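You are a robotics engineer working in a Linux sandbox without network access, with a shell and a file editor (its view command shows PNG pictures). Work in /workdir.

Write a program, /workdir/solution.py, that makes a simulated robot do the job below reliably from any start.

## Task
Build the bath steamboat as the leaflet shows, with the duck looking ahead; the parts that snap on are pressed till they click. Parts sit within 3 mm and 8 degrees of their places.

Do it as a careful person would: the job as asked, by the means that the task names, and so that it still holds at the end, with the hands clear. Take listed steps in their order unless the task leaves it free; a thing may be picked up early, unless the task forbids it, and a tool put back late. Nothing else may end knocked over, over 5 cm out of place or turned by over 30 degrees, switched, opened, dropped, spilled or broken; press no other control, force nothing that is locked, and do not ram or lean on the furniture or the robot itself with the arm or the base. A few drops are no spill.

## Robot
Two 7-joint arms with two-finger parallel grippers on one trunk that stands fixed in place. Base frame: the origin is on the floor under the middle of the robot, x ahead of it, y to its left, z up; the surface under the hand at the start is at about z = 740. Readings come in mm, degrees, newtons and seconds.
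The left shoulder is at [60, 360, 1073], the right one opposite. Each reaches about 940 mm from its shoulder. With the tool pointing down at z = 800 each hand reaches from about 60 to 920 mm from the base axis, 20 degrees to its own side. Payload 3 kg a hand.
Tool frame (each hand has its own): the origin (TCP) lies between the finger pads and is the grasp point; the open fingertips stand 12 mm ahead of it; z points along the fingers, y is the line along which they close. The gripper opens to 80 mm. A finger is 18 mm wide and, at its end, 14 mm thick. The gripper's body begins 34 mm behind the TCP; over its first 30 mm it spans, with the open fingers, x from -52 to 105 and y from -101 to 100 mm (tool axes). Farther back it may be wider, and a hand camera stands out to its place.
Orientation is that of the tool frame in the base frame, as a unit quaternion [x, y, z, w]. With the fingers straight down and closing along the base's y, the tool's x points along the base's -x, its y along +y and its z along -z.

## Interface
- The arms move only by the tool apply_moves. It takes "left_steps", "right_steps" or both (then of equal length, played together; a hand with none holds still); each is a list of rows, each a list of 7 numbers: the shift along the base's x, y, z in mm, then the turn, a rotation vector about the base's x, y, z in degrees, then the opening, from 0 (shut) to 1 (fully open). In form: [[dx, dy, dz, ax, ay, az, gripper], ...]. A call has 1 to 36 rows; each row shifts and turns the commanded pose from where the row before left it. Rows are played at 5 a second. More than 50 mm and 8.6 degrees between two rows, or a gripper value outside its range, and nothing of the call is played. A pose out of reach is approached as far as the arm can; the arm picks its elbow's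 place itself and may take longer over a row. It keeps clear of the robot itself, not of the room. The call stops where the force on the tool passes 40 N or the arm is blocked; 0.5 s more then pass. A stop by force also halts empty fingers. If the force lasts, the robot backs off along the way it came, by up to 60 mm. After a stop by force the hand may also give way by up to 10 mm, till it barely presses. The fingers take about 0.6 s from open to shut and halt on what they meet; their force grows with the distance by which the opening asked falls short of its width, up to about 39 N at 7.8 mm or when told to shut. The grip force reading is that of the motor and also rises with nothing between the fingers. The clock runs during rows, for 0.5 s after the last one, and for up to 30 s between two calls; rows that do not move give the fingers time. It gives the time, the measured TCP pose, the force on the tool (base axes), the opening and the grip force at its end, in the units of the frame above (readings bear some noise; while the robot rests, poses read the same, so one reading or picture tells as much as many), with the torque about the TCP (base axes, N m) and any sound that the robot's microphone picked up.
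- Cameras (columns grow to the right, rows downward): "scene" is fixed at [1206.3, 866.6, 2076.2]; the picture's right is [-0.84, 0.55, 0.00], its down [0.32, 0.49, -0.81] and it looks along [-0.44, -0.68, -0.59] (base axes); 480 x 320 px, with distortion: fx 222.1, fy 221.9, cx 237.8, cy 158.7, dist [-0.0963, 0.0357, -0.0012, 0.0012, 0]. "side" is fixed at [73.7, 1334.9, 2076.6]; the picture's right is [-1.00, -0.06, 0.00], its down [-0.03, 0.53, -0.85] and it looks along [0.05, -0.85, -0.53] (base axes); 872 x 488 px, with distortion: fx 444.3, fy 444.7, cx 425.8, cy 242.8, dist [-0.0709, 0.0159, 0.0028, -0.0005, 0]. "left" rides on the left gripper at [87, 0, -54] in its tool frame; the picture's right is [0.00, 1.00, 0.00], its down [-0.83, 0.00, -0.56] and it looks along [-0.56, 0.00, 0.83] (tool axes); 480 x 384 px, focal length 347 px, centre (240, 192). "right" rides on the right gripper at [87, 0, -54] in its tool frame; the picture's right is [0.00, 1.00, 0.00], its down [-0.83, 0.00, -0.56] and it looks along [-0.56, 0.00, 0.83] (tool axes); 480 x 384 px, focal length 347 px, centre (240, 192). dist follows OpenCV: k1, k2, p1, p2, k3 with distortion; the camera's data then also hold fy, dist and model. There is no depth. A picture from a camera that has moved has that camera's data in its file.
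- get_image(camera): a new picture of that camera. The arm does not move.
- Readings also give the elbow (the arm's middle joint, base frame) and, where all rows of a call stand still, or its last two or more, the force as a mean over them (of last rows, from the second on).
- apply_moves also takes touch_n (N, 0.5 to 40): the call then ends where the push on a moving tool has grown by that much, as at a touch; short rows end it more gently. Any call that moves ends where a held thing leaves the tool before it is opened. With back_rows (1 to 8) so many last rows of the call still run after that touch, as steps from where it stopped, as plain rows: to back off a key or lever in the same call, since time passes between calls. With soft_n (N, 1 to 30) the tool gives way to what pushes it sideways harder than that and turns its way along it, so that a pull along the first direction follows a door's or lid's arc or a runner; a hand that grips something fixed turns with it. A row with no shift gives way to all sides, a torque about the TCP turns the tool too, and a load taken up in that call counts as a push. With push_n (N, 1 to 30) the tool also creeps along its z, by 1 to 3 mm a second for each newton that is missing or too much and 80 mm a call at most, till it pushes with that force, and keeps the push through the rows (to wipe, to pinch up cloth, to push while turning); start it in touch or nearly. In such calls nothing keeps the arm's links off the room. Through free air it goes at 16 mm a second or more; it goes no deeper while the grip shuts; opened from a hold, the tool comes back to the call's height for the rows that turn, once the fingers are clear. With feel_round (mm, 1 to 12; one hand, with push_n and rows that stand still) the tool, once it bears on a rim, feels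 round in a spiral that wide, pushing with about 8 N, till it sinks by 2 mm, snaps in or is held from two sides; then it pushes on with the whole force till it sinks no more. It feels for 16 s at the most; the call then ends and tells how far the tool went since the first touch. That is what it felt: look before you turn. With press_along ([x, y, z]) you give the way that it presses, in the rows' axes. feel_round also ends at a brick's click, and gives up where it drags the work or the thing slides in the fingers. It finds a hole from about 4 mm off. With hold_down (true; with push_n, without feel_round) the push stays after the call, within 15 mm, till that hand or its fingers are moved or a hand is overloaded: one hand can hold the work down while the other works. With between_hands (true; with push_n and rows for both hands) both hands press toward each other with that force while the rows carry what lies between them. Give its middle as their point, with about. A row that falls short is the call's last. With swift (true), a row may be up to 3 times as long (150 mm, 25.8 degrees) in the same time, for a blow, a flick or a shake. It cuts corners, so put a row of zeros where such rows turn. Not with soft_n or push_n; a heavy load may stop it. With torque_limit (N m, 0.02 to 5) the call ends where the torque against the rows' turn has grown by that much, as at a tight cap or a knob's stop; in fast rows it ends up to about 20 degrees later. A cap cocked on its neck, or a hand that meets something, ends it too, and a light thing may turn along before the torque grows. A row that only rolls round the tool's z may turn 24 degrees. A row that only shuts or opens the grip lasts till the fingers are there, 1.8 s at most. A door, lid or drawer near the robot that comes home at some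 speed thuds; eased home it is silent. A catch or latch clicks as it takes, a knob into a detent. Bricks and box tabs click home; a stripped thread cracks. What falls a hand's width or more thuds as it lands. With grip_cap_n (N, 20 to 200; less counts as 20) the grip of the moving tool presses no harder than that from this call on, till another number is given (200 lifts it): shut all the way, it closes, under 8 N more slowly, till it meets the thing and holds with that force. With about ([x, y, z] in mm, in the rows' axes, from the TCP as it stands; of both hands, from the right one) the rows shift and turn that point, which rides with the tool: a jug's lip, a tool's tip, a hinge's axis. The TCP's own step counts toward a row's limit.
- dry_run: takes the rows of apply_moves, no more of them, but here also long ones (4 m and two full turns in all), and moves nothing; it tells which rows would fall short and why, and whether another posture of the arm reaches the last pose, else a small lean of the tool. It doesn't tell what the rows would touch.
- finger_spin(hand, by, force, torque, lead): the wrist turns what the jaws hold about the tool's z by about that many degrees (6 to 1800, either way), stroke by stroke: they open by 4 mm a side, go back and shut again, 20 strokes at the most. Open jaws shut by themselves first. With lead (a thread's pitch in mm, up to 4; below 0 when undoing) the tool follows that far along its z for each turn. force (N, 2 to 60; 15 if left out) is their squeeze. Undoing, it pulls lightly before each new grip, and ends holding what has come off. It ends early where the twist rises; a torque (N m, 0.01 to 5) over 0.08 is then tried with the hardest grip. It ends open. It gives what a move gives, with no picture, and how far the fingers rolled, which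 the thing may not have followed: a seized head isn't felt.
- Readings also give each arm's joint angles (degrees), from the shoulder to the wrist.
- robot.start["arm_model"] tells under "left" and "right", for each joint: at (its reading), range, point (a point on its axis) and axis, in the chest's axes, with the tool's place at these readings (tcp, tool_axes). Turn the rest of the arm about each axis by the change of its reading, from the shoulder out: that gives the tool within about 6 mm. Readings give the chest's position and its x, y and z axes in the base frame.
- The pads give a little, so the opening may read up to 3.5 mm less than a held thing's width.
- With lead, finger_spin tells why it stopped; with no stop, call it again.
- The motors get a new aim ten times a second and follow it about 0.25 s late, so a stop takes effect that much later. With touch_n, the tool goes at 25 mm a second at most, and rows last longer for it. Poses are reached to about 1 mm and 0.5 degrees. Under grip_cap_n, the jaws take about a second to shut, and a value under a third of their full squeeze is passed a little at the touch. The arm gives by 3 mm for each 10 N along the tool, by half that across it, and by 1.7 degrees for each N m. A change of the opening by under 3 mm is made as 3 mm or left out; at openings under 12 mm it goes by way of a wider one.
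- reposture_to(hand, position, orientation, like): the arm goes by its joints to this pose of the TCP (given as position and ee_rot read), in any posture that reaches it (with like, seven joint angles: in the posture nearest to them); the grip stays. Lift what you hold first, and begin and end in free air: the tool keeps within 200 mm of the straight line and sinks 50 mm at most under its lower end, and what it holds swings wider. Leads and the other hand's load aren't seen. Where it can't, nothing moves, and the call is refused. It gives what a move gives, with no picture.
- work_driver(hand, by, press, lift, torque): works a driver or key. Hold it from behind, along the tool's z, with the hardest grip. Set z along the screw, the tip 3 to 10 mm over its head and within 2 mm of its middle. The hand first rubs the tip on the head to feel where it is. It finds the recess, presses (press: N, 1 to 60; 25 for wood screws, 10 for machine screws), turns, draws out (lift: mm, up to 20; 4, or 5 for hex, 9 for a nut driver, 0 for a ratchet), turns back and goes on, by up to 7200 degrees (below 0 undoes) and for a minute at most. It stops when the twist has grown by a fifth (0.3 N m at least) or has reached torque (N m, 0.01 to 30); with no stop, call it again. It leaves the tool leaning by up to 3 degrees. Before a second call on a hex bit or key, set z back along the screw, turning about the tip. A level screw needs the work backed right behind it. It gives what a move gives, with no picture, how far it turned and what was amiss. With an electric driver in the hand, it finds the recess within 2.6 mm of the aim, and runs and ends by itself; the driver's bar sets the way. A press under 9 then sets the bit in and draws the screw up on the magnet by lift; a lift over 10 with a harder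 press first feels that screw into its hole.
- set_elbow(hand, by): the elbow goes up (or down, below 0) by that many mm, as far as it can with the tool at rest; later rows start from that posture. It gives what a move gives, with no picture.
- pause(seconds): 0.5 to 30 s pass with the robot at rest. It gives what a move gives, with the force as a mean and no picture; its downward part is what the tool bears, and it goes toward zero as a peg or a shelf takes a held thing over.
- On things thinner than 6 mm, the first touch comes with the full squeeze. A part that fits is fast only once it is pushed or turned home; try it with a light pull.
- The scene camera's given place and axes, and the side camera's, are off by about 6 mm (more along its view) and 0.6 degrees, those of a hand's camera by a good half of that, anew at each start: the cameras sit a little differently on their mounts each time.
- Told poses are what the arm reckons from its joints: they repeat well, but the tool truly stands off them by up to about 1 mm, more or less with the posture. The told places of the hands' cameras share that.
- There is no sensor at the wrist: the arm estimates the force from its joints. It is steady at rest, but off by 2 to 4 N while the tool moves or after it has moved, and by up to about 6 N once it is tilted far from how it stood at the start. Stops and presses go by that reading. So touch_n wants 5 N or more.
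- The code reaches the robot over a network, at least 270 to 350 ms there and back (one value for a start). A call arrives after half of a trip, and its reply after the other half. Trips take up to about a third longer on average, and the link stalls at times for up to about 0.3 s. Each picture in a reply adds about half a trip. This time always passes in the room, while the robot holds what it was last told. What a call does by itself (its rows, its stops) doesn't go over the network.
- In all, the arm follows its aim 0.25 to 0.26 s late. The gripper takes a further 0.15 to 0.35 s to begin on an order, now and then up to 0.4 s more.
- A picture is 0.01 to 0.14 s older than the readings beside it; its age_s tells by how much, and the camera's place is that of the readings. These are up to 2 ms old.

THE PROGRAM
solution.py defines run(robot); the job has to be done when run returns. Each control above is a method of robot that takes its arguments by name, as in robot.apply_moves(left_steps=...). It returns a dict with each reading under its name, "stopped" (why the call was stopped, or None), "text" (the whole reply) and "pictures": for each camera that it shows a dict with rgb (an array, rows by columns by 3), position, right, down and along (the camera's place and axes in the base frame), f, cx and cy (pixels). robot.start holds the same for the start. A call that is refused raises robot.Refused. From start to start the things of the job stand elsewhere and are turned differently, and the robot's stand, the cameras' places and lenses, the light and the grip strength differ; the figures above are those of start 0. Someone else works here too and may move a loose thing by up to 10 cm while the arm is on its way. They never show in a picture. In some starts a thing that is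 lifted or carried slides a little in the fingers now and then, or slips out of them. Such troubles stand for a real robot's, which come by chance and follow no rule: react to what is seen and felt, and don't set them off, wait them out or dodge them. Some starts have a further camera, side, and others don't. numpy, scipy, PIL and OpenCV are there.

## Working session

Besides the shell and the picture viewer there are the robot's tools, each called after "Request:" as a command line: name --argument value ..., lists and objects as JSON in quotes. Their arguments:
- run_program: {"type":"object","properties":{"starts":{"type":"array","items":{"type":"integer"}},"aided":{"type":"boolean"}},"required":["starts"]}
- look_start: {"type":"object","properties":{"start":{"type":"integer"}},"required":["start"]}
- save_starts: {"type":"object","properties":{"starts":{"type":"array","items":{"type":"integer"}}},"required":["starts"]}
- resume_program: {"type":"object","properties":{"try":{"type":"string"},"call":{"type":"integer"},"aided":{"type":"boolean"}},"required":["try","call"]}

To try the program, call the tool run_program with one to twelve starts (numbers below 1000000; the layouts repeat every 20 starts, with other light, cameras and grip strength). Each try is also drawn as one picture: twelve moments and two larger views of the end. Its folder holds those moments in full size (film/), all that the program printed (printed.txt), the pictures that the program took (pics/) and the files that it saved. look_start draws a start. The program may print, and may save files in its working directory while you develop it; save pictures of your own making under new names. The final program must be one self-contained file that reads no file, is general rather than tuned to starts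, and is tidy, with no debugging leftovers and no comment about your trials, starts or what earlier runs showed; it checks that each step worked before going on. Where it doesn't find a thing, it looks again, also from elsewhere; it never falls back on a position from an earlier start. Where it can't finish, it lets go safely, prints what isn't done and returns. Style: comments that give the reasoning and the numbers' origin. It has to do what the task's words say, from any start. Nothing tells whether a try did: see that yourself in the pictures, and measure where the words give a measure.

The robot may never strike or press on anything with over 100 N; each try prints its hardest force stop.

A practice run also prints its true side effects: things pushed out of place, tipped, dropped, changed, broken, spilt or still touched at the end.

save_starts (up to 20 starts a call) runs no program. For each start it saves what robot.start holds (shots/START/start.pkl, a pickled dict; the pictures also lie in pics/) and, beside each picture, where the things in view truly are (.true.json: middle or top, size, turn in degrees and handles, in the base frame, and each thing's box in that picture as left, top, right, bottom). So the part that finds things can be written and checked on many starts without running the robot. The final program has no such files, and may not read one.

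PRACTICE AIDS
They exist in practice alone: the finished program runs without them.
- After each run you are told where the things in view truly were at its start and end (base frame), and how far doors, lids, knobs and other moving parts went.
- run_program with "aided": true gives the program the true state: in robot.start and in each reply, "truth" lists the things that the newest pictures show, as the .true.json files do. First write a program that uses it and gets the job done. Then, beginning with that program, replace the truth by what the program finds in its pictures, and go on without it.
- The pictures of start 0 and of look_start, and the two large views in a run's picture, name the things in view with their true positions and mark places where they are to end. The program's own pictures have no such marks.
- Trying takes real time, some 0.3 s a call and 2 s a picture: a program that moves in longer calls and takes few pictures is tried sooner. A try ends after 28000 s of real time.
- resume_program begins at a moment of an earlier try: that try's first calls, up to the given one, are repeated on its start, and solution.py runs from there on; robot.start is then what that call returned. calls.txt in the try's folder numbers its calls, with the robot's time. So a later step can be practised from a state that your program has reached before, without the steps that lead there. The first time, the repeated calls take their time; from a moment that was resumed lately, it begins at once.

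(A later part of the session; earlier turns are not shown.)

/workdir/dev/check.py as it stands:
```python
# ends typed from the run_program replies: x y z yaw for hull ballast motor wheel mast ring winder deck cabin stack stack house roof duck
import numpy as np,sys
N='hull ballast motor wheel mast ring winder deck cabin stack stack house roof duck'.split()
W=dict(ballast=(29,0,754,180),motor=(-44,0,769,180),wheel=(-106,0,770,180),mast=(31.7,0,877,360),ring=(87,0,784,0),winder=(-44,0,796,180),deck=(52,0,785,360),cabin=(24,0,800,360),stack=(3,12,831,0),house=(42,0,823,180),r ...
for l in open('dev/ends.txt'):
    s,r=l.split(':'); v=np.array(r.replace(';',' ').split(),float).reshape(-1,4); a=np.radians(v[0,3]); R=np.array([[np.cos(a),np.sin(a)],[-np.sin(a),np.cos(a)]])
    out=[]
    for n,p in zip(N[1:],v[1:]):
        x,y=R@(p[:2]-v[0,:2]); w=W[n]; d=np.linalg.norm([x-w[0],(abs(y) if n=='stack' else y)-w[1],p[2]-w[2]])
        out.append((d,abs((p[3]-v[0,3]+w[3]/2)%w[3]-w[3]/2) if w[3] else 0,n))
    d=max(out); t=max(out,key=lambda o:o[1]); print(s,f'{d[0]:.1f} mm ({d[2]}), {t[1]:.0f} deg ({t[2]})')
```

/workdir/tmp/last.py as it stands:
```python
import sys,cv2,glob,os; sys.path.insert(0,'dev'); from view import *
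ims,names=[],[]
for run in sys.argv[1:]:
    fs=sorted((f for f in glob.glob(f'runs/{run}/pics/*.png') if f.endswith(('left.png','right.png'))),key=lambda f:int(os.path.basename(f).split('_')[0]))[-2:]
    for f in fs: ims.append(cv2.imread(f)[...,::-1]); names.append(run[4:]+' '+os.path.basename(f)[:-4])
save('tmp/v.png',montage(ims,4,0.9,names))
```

Request:
run_program --starts '[561,573,596,602,618]'

```text
start 561: the program ran to its end; ended at 1687 s after 707 calls; force stops 0; side effects: none; picture: runs/040_start561/film.png
truly, at the start (base frame, mm): boat hull middle [689.0, -70.0, 760.0], turned -4.0 degrees; ballast bar middle [706.0, 377.0, 752.0], turned -92.0 degrees; clockwork motor middle [754.0, 265.0, 767.0], turned -35.0 degrees; paddle wheel middle [776.0, 380.0, 770.0], turned -92.0 degrees; flag mast middle [855.0, -391.0, 751.0], turned 12.0 degrees; life ring middle [606.0, -254.0, 749.0], turned -139.0 degrees; wing winder middle [606.0, 157.0, 746.0], turned 81.0 degrees; boat deck middle [626.0, 331.0, 759.0], turned -103.0 degrees; boat cabin middle [877.0, 312.0, 760.0], turned 94.0 degrees; smokestack middle [830.0, -210.0, 753.0], turned 103.0 degrees; smokestack middle [865.0, -288.0, 749.0], turned 90.0 degrees; wheelhouse middle [747.0, -254.0, 758.0], turned 65.0 degrees; wheelhouse roof middle [759.0, -365.0, 756.0], turned 169.0 degrees; duck captain middle [728.0, -440.0, 752.0], turned -173.0 degrees; boat tray middle [715.0, -285.0, 749.0], turned -90.0 degrees
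truly, at the end (base frame, mm): boat hull middle [660.0, 21.0, 760.0], turned -135.0 degrees; ballast bar middle [639.0, 0.0, 754.0], turned 45.0 degrees; clockwork motor middle [691.0, 51.0, 769.0], turned 45.0 degrees; paddle wheel middle [735.0, 95.0, 770.0], turned 45.0 degrees; flag mast middle [639.0, -1.0, 877.0], turned -133.0 degrees; life ring middle [598.0, -41.0, 784.0], turned 45.0 degrees; wing winder middle [691.0, 51.0, 796.0], turned -135.0 degrees; boat deck middle [623.0, -16.0, 785.0], turned -135.0 degrees; boat cabin middle [643.0, 4.0, 800.0], turned -135.0 degrees; smokestack middle [649.0, 27.0, 831.0], turned -52.0 degrees; smokestack middle [666.0, 10.0, 831.0], turned -37.0 degrees; wheelhouse middle [630.0, -9.0, 823.0], turned 45.0 degrees; wheelhouse roof middle [630.0, -9.0, 843.0], turned -133.0 degrees; duck captain middle [597.0, -43.0, 811.0], turned -134.0 degrees
Mishap: the ballast has slipped out of the fingers.
Mishap: the fingers have closed to 30 mm, not on the duck.
Mishap: the fingers meet something on their way to the part.
Mishap: the fingers have closed to 62 mm, not on the mast.
The boat is built.

start 573: the program ran to its end; ended at 1274 s after 573 calls; force stops 0; side effects: none; picture: runs/040_start573/film.png
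truly, at the start (base frame, mm): boat hull middle [736.0, 6.0, 760.0], turned 155.0 degrees; ballast bar middle [868.0, 328.0, 748.0], turned -101.0 degrees; clockwork motor middle [712.0, 280.0, 767.0], turned -87.0 degrees; paddle wheel middle [778.0, 372.0, 770.0], turned -87.0 degrees; flag mast middle [855.0, -318.0, 749.0], turned 16.0 degrees; life ring middle [557.0, -213.0, 745.0], turned -135.0 degrees; wing winder middle [716.0, 215.0, 758.0], turned -87.0 degrees; boat deck middle [639.0, 293.0, 759.0], turned -87.0 degrees; boat cabin middle [789.0, 278.0, 764.0], turned 9.0 degrees; smokestack middle [822.0, -171.0, 753.0], turned 83.0 degrees; smokestack middle [880.0, -228.0, 749.0], turned 172.0 degrees; wheelhouse middle [788.0, -306.0, 758.0], turned 56.0 degrees; wheelhouse roof middle [648.0, -396.0, 756.0], turned -77.0 degrees; duck captain middle [633.0, -303.0, 756.0], turned 70.0 degrees; boat tray middle [715.0, -285.0, 749.0], turned -90.0 degrees; boat fittings tray middle [716.0, 300.0, 746.0], turned -87.0 degrees
truly, at the end (base frame, mm): boat hull middle [626.0, -1.0, 760.0], turned -90.0 degrees; ballast bar middle [625.0, -30.0, 754.0], turned 90.0 degrees; clockwork motor middle [626.0, 43.0, 769.0], turned -90.0 degrees; paddle wheel middle [625.0, 106.0, 770.0], turned 90.0 degrees; flag mast middle [626.0, -31.0, 877.0], turned -90.0 degrees; life ring middle [625.0, -88.0, 784.0], turned -1.0 degrees; wing winder middle [626.0, 43.0, 796.0], turned -90.0 degrees; boat deck middle [625.0, -53.0, 785.0], turned -90.0 degrees; boat cabin middle [625.0, -25.0, 800.0], turned -90.0 degrees; smokestack middle [614.0, -4.0, 831.0], turned 146.0 degrees; smokestack middle [638.0, -4.0, 831.0], turned -1.0 degrees; wheelhouse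 middle [625.0, -43.0, 823.0], turned 90.0 degrees; wheelhouse roof middle [625.0, -43.0, 843.0], turned 90.0 degrees; duck captain middle [625.0, -90.0, 811.0], turned -91.0 degrees
Mishap: the fingers have closed to 53 mm, not on the mast.
The boat is built.

start 596: the program ran to its end; ended at 1606 s after 744 calls; force stops 0; side effects: none; picture: runs/040_start596/film.png
truly, at the start (base frame, mm): boat hull middle [706.0, -70.0, 760.0], turned -178.0 degrees; ballast bar middle [564.0, 272.0, 748.0], turned 79.0 degrees; clockwork motor middle [710.0, 185.0, 767.0], turned -90.0 degrees; paddle wheel middle [780.0, 274.0, 770.0], turned -90.0 degrees; flag mast middle [832.0, -426.0, 749.0], turned -164.0 degrees; life ring middle [635.0, -315.0, 749.0], turned -90.0 degrees; wing winder middle [777.0, 150.0, 750.0], turned -45.0 degrees; boat deck middle [637.0, 202.0, 759.0], turned -90.0 degrees; boat cabin middle [903.0, 200.0, 760.0], turned 115.0 degrees; smokestack middle [822.0, -287.0, 753.0], turned 153.0 degrees; smokestack middle [873.0, -352.0, 749.0], turned 89.0 degrees; wheelhouse middle [750.0, -349.0, 758.0], turned 74.0 degrees; wheelhouse roof middle [601.0, -492.0, 757.0], turned 73.0 degrees; duck captain middle [747.0, -559.0, 752.0], turned -14.0 degrees; boat tray middle [715.0, -385.0, 749.0], turned -90.0 degrees; boat fittings tray middle [715.0, 205.0, 746.0], turned -90.0 degrees
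truly, at the end (base frame, mm): boat hull middle [628.0, -80.0, 760.0], turned -92.0 degrees; ballast bar middle [627.0, -110.0, 754.0], turned -92.0 degrees; clockwork motor middle [629.0, -36.0, 769.0], turned -92.0 degrees; paddle wheel middle [631.0, 25.0, 770.0], turned -92.0 degrees; flag mast middle [628.0, -110.0, 877.0], turned -94.0 degrees; life ring middle [626.0, -167.0, 784.0], turned 179.0 degrees; wing winder middle [629.0, -36.0, 796.0], turned 89.0 degrees; boat deck middle [626.0, -132.0, 785.0], turned -92.0 degrees; boat cabin middle [627.0, -104.0, 800.0], turned -91.0 degrees; smokestack middle [616.0, -83.0, 831.0], turned -21.0 degrees; smokestack middle [640.0, -83.0, 831.0], turned -160.0 degrees; wheelhouse middle [627.0, -122.0, 823.0], turned 88.0 degrees; wheelhouse roof middle [627.0, -122.0, 843.0], turned 86.0 degrees; duck captain middle [625.0, -169.0, 811.0], turned -90.0 degrees; boat tray middle [717.0, -383.0, 749.0], turned -90.0 degrees
Mishap: the arm falls short of its goal.
Mishap: the stack has slipped out of the fingers.
Mishap: the mast has slipped out of the fingers.
The boat is built.

start 602: the program ran to its end; ended at 1250 s after 579 calls; force stops 0; side effects: none; picture: runs/040_start602/film.png
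truly, at the start (base frame, mm): boat hull middle [711.0, 51.0, 760.0], turned 10.0 degrees; ballast bar middle [549.0, 334.0, 748.0], turned 22.0 degrees; clockwork motor middle [710.0, 285.0, 767.0], turned -90.0 degrees; paddle wheel middle [780.0, 374.0, 770.0], turned -90.0 degrees; flag mast middle [826.0, -353.0, 749.0], turned -155.0 degrees; life ring middle [679.0, -244.0, 749.0], turned -131.0 degrees; wing winder middle [679.0, 204.0, 750.0], turned 75.0 degrees; boat deck middle [637.0, 302.0, 759.0], turned -90.0 degrees; boat cabin middle [776.0, 262.0, 764.0], turned 2.0 degrees; smokestack middle [913.0, -254.0, 749.0], turned 7.0 degrees; smokestack middle [822.0, -132.0, 749.0], turned 153.0 degrees; wheelhouse middle [769.0, -439.0, 754.0], turned 107.0 degrees; wheelhouse roof middle [716.0, -362.0, 756.0], turned -67.0 degrees; duck captain middle [634.0, -440.0, 752.0], turned -103.0 degrees; boat fittings tray middle [715.0, 305.0, 746.0], turned -90.0 degrees; boat tray middle [715.0, -285.0, 749.0], turned -90.0 degrees
truly, at the end (base frame, mm): boat hull middle [623.0, 6.0, 760.0], turned -92.0 degrees; ballast bar middle [621.0, -23.0, 754.0], turned 88.0 degrees; clockwork motor middle [624.0, 50.0, 769.0], turned -92.0 degrees; paddle wheel middle [626.0, 112.0, 770.0], turned 88.0 degrees; flag mast middle [622.0, -26.0, 877.0], turned -92.0 degrees; life ring middle [619.0, -81.0, 784.0], turned 178.0 degrees; wing winder middle [623.0, 50.0, 796.0], turned 90.0 degrees; boat deck middle [621.0, -46.0, 785.0], turned -92.0 degrees; boat cabin middle [622.0, -18.0, 800.0], turned -92.0 degrees; smokestack middle [635.0, 3.0, 831.0], turned 1.0 degrees; smokestack middle [611.0, 3.0, 831.0], turned -149.0 degrees; wheelhouse middle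 [621.0, -36.0, 823.0], turned -92.0 degrees; wheelhouse roof middle [621.0, -36.0, 843.0], turned 88.0 degrees; duck captain middle [620.0, -83.0, 811.0], turned -94.0 degrees
Mishap: the fingers have closed to 44 mm, not on the duck.
The boat is built.

start 618: the program ran to its end; ended at 1443 s after 632 calls; force stops 0; side effects: none; picture: runs/040_start618/film.png
truly, at the start (base frame, mm): boat hull middle [687.0, 17.0, 760.0], turned -60.0 degrees; ballast bar middle [710.0, 370.0, 752.0], turned -90.0 degrees; clockwork motor middle [710.0, 285.0, 767.0], turned -90.0 degrees; paddle wheel middle [780.0, 374.0, 770.0], turned -90.0 degrees; flag mast middle [865.0, -341.0, 745.0], turned -150.0 degrees; life ring middle [666.0, -213.0, 749.0], turned 175.0 degrees; wing winder middle [604.0, 211.0, 750.0], turned 162.0 degrees; boat deck middle [637.0, 302.0, 759.0], turned -90.0 degrees; boat cabin middle [790.0, 250.0, 764.0], turned -90.0 degrees; smokestack middle [827.0, -231.0, 753.0], turned -180.0 degrees; smokestack middle [786.0, -296.0, 753.0], turned 105.0 degrees; wheelhouse middle [727.0, -236.0, 758.0], turned -84.0 degrees; wheelhouse roof middle [698.0, -424.0, 754.0], turned -176.0 degrees; duck captain middle [603.0, -307.0, 756.0], turned -146.0 degrees; boat fittings tray middle [715.0, 305.0, 746.0], turned -90.0 degrees; boat tray middle [715.0, -277.0, 749.0], turned -93.0 degrees
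truly, at the end (base frame, mm): boat hull middle [641.0, -2.0, 760.0], turned -119.0 degrees; ballast bar middle [627.0, -28.0, 754.0], turned 61.0 degrees; clockwork motor middle [662.0, 37.0, 769.0], turned 62.0 degrees; paddle wheel middle [692.0, 91.0, 770.0], turned 61.0 degrees; flag mast middle [626.0, -28.0, 877.0], turned -117.0 degrees; life ring middle [600.0, -78.0, 784.0], turned 61.0 degrees; wing winder middle [662.0, 37.0, 796.0], turned 65.0 degrees; boat deck middle [616.0, -48.0, 785.0], turned -119.0 degrees; boat cabin middle [630.0, -23.0, 800.0], turned -118.0 degrees; smokestack middle [629.0, 1.0, 831.0], turned -51.0 degrees; smokestack middle [650.0, -11.0, 831.0], turned -36.0 degrees; wheelhouse middle [621.0, -39.0, 823.0], turned -119.0 degrees; wheelhouse roof middle [621.0, -39.0, 843.0], turned 63.0 degrees; duck captain middle [598.0, -81.0, 811.0], turned -121.0 degrees
The boat is built.
```

```bash
cd /workdir && export OPENBLAS_NUM_THREADS=1
cat >> dev/ends.txt <<'E'
561: 660 21 760 -135; 639 0 754 45; 691 51 769 45; 735 95 770 45; 639 -1 877 -133; 598 -41 784 45; 691 51 796 -135; 623 -16 785 -135; 643 4 800 -135; 649 27 831 -52; 666 10 831 -37; 630 -9 823 45; 630 -9 843 -133; 597 -43 811 -134
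573: 626 -1 760 -90; 625 -30 754 90; 626 43 769 -90; 625 106 770 90; 626 -31 877 -90; 625 -88 784 -1; 626 43 796 -90; 625 -53 785 -90; 625 -25 800 -90; 614 -4 831 146; 638 -4 831 -1; 625 -43 823 90; 625 -43 843 90; 625 -90 811 -91
596: 628 -80 760 -92; 627 -110 754 -92; 629 -36 769 -92; 631 25 770 -92; 628 -110 877 -94; 626 -167 784 179; 629 -36 796 89; 626 -132 785 -92; 627 -104 800 -91; 616 -83 831 -21; 640 -83 831 -160; 627 -122 823 88; 627 -122 843 86; 625 -169 811 -90
602: 623 6 760 -92; 621 -23 754 88; 624 50 769 -92; 626 112 770 88; 622 -26 877 -92; 619 -81 784 178; 623 50 796 90; 621 -46 785 -92; 622 -18 800 -92; 635 3 831 1; 611 3 831 -149; 621 -36 823 -92; 621 -36 843 88; 620 -83 811 -94
618: 641 -2 760 -119; 627 -28 754 61; 662 37 769 62; 692 91 770 61; 626 -28 877 -117; 600 -78 784 61; 662 37 796 65; 616 -48 785 -119; 630 -23 800 -118; 629 1 831 -51; 650 -11 831 -36; 621 -39 823 -119; 621 -39 843 63; 598 -81 811 -121
E
python dev/check.py | tail -5; python tmp/last.py 040_start561 040_start573 040_start596 040_start602 040_start618; cmp solution.py bak/final3.py && cmp solution.py runs/040_start618/solution.py && echo same; grep -n -i '\bstart [0-9]\|trial\|layout\|debug\|practice\|TODO\|run 0' solution.py; grep -n 'print(' solution.py
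```

```text
561 1.5 mm (mast), 2 deg (mast)
573 1.7 mm (mast), 1 deg (duck)
596 2.0 mm (mast), 2 deg (mast)
602 1.5 mm (winder), 2 deg (winder)
618 1.8 mm (mast), 4 deg (winder)
same
2377:                print(f'Mishap: {trouble}.')
2435:        print('The boat is built.')
2438:        print(f'Giving up: {trouble}. Not done:', ', '.join(left) or 'pressing home a part that has sprung off')
2442:        print('The hands could not be drawn clear.')
```

View /workdir/tmp/v.png

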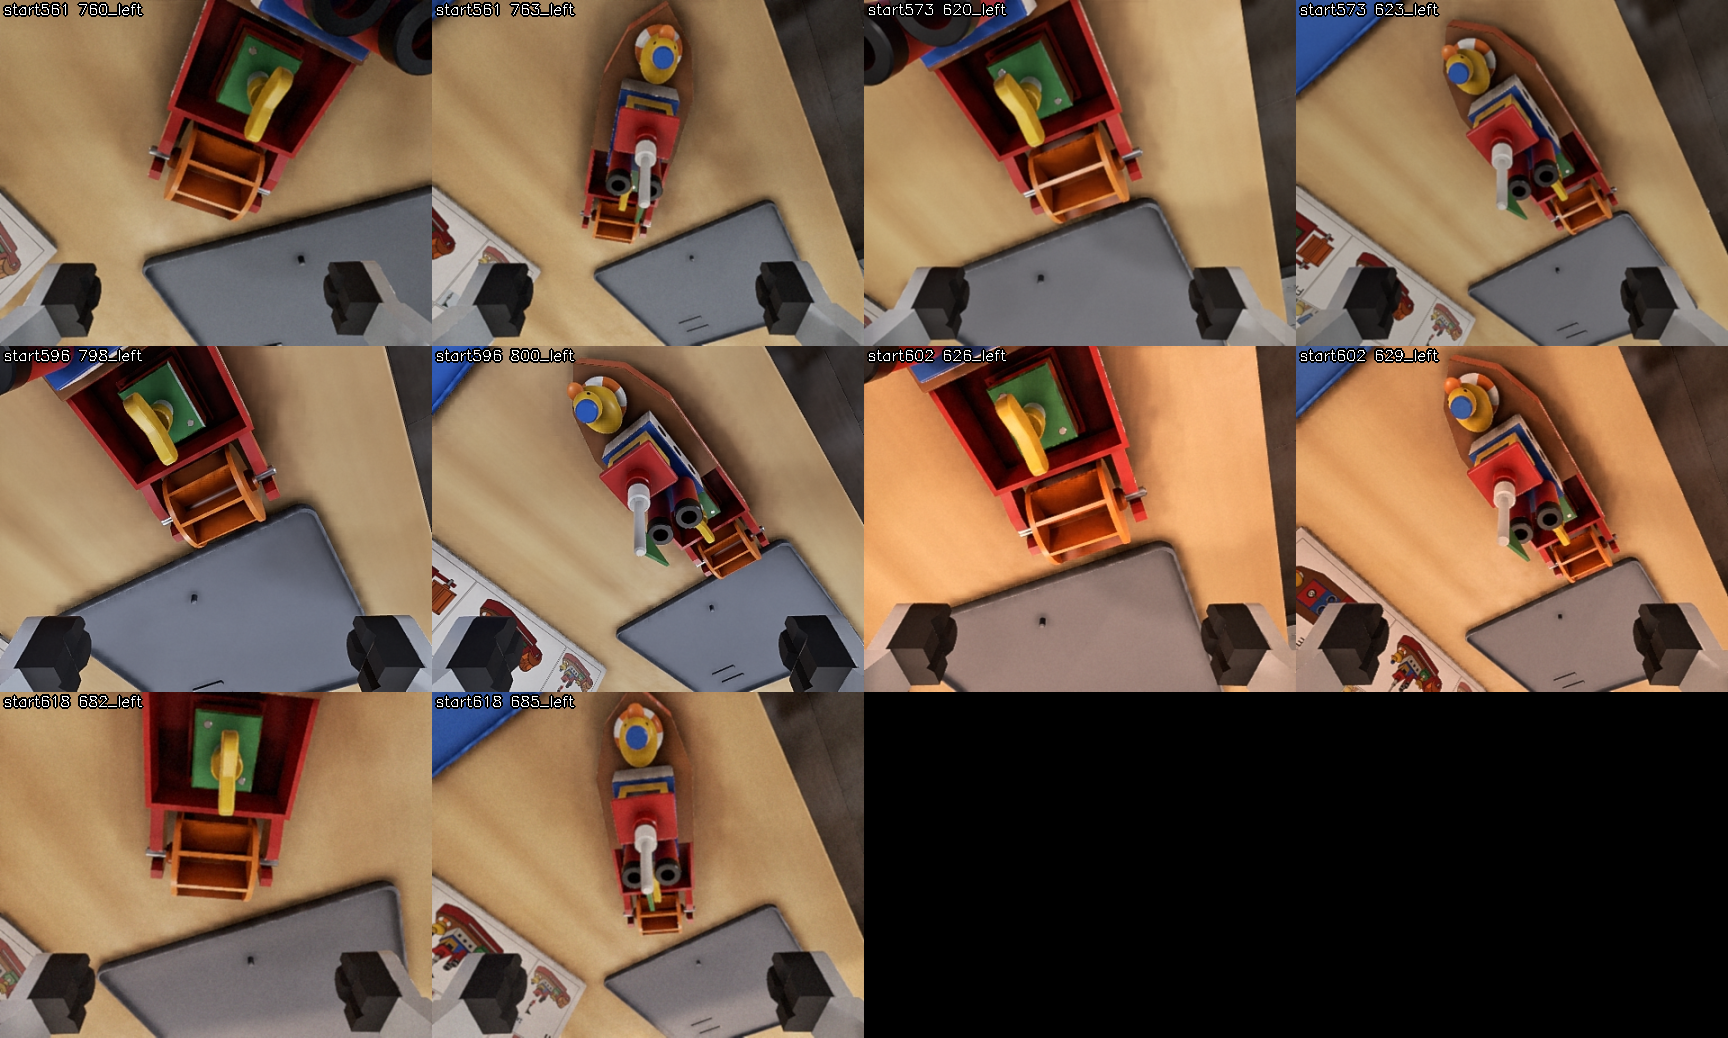

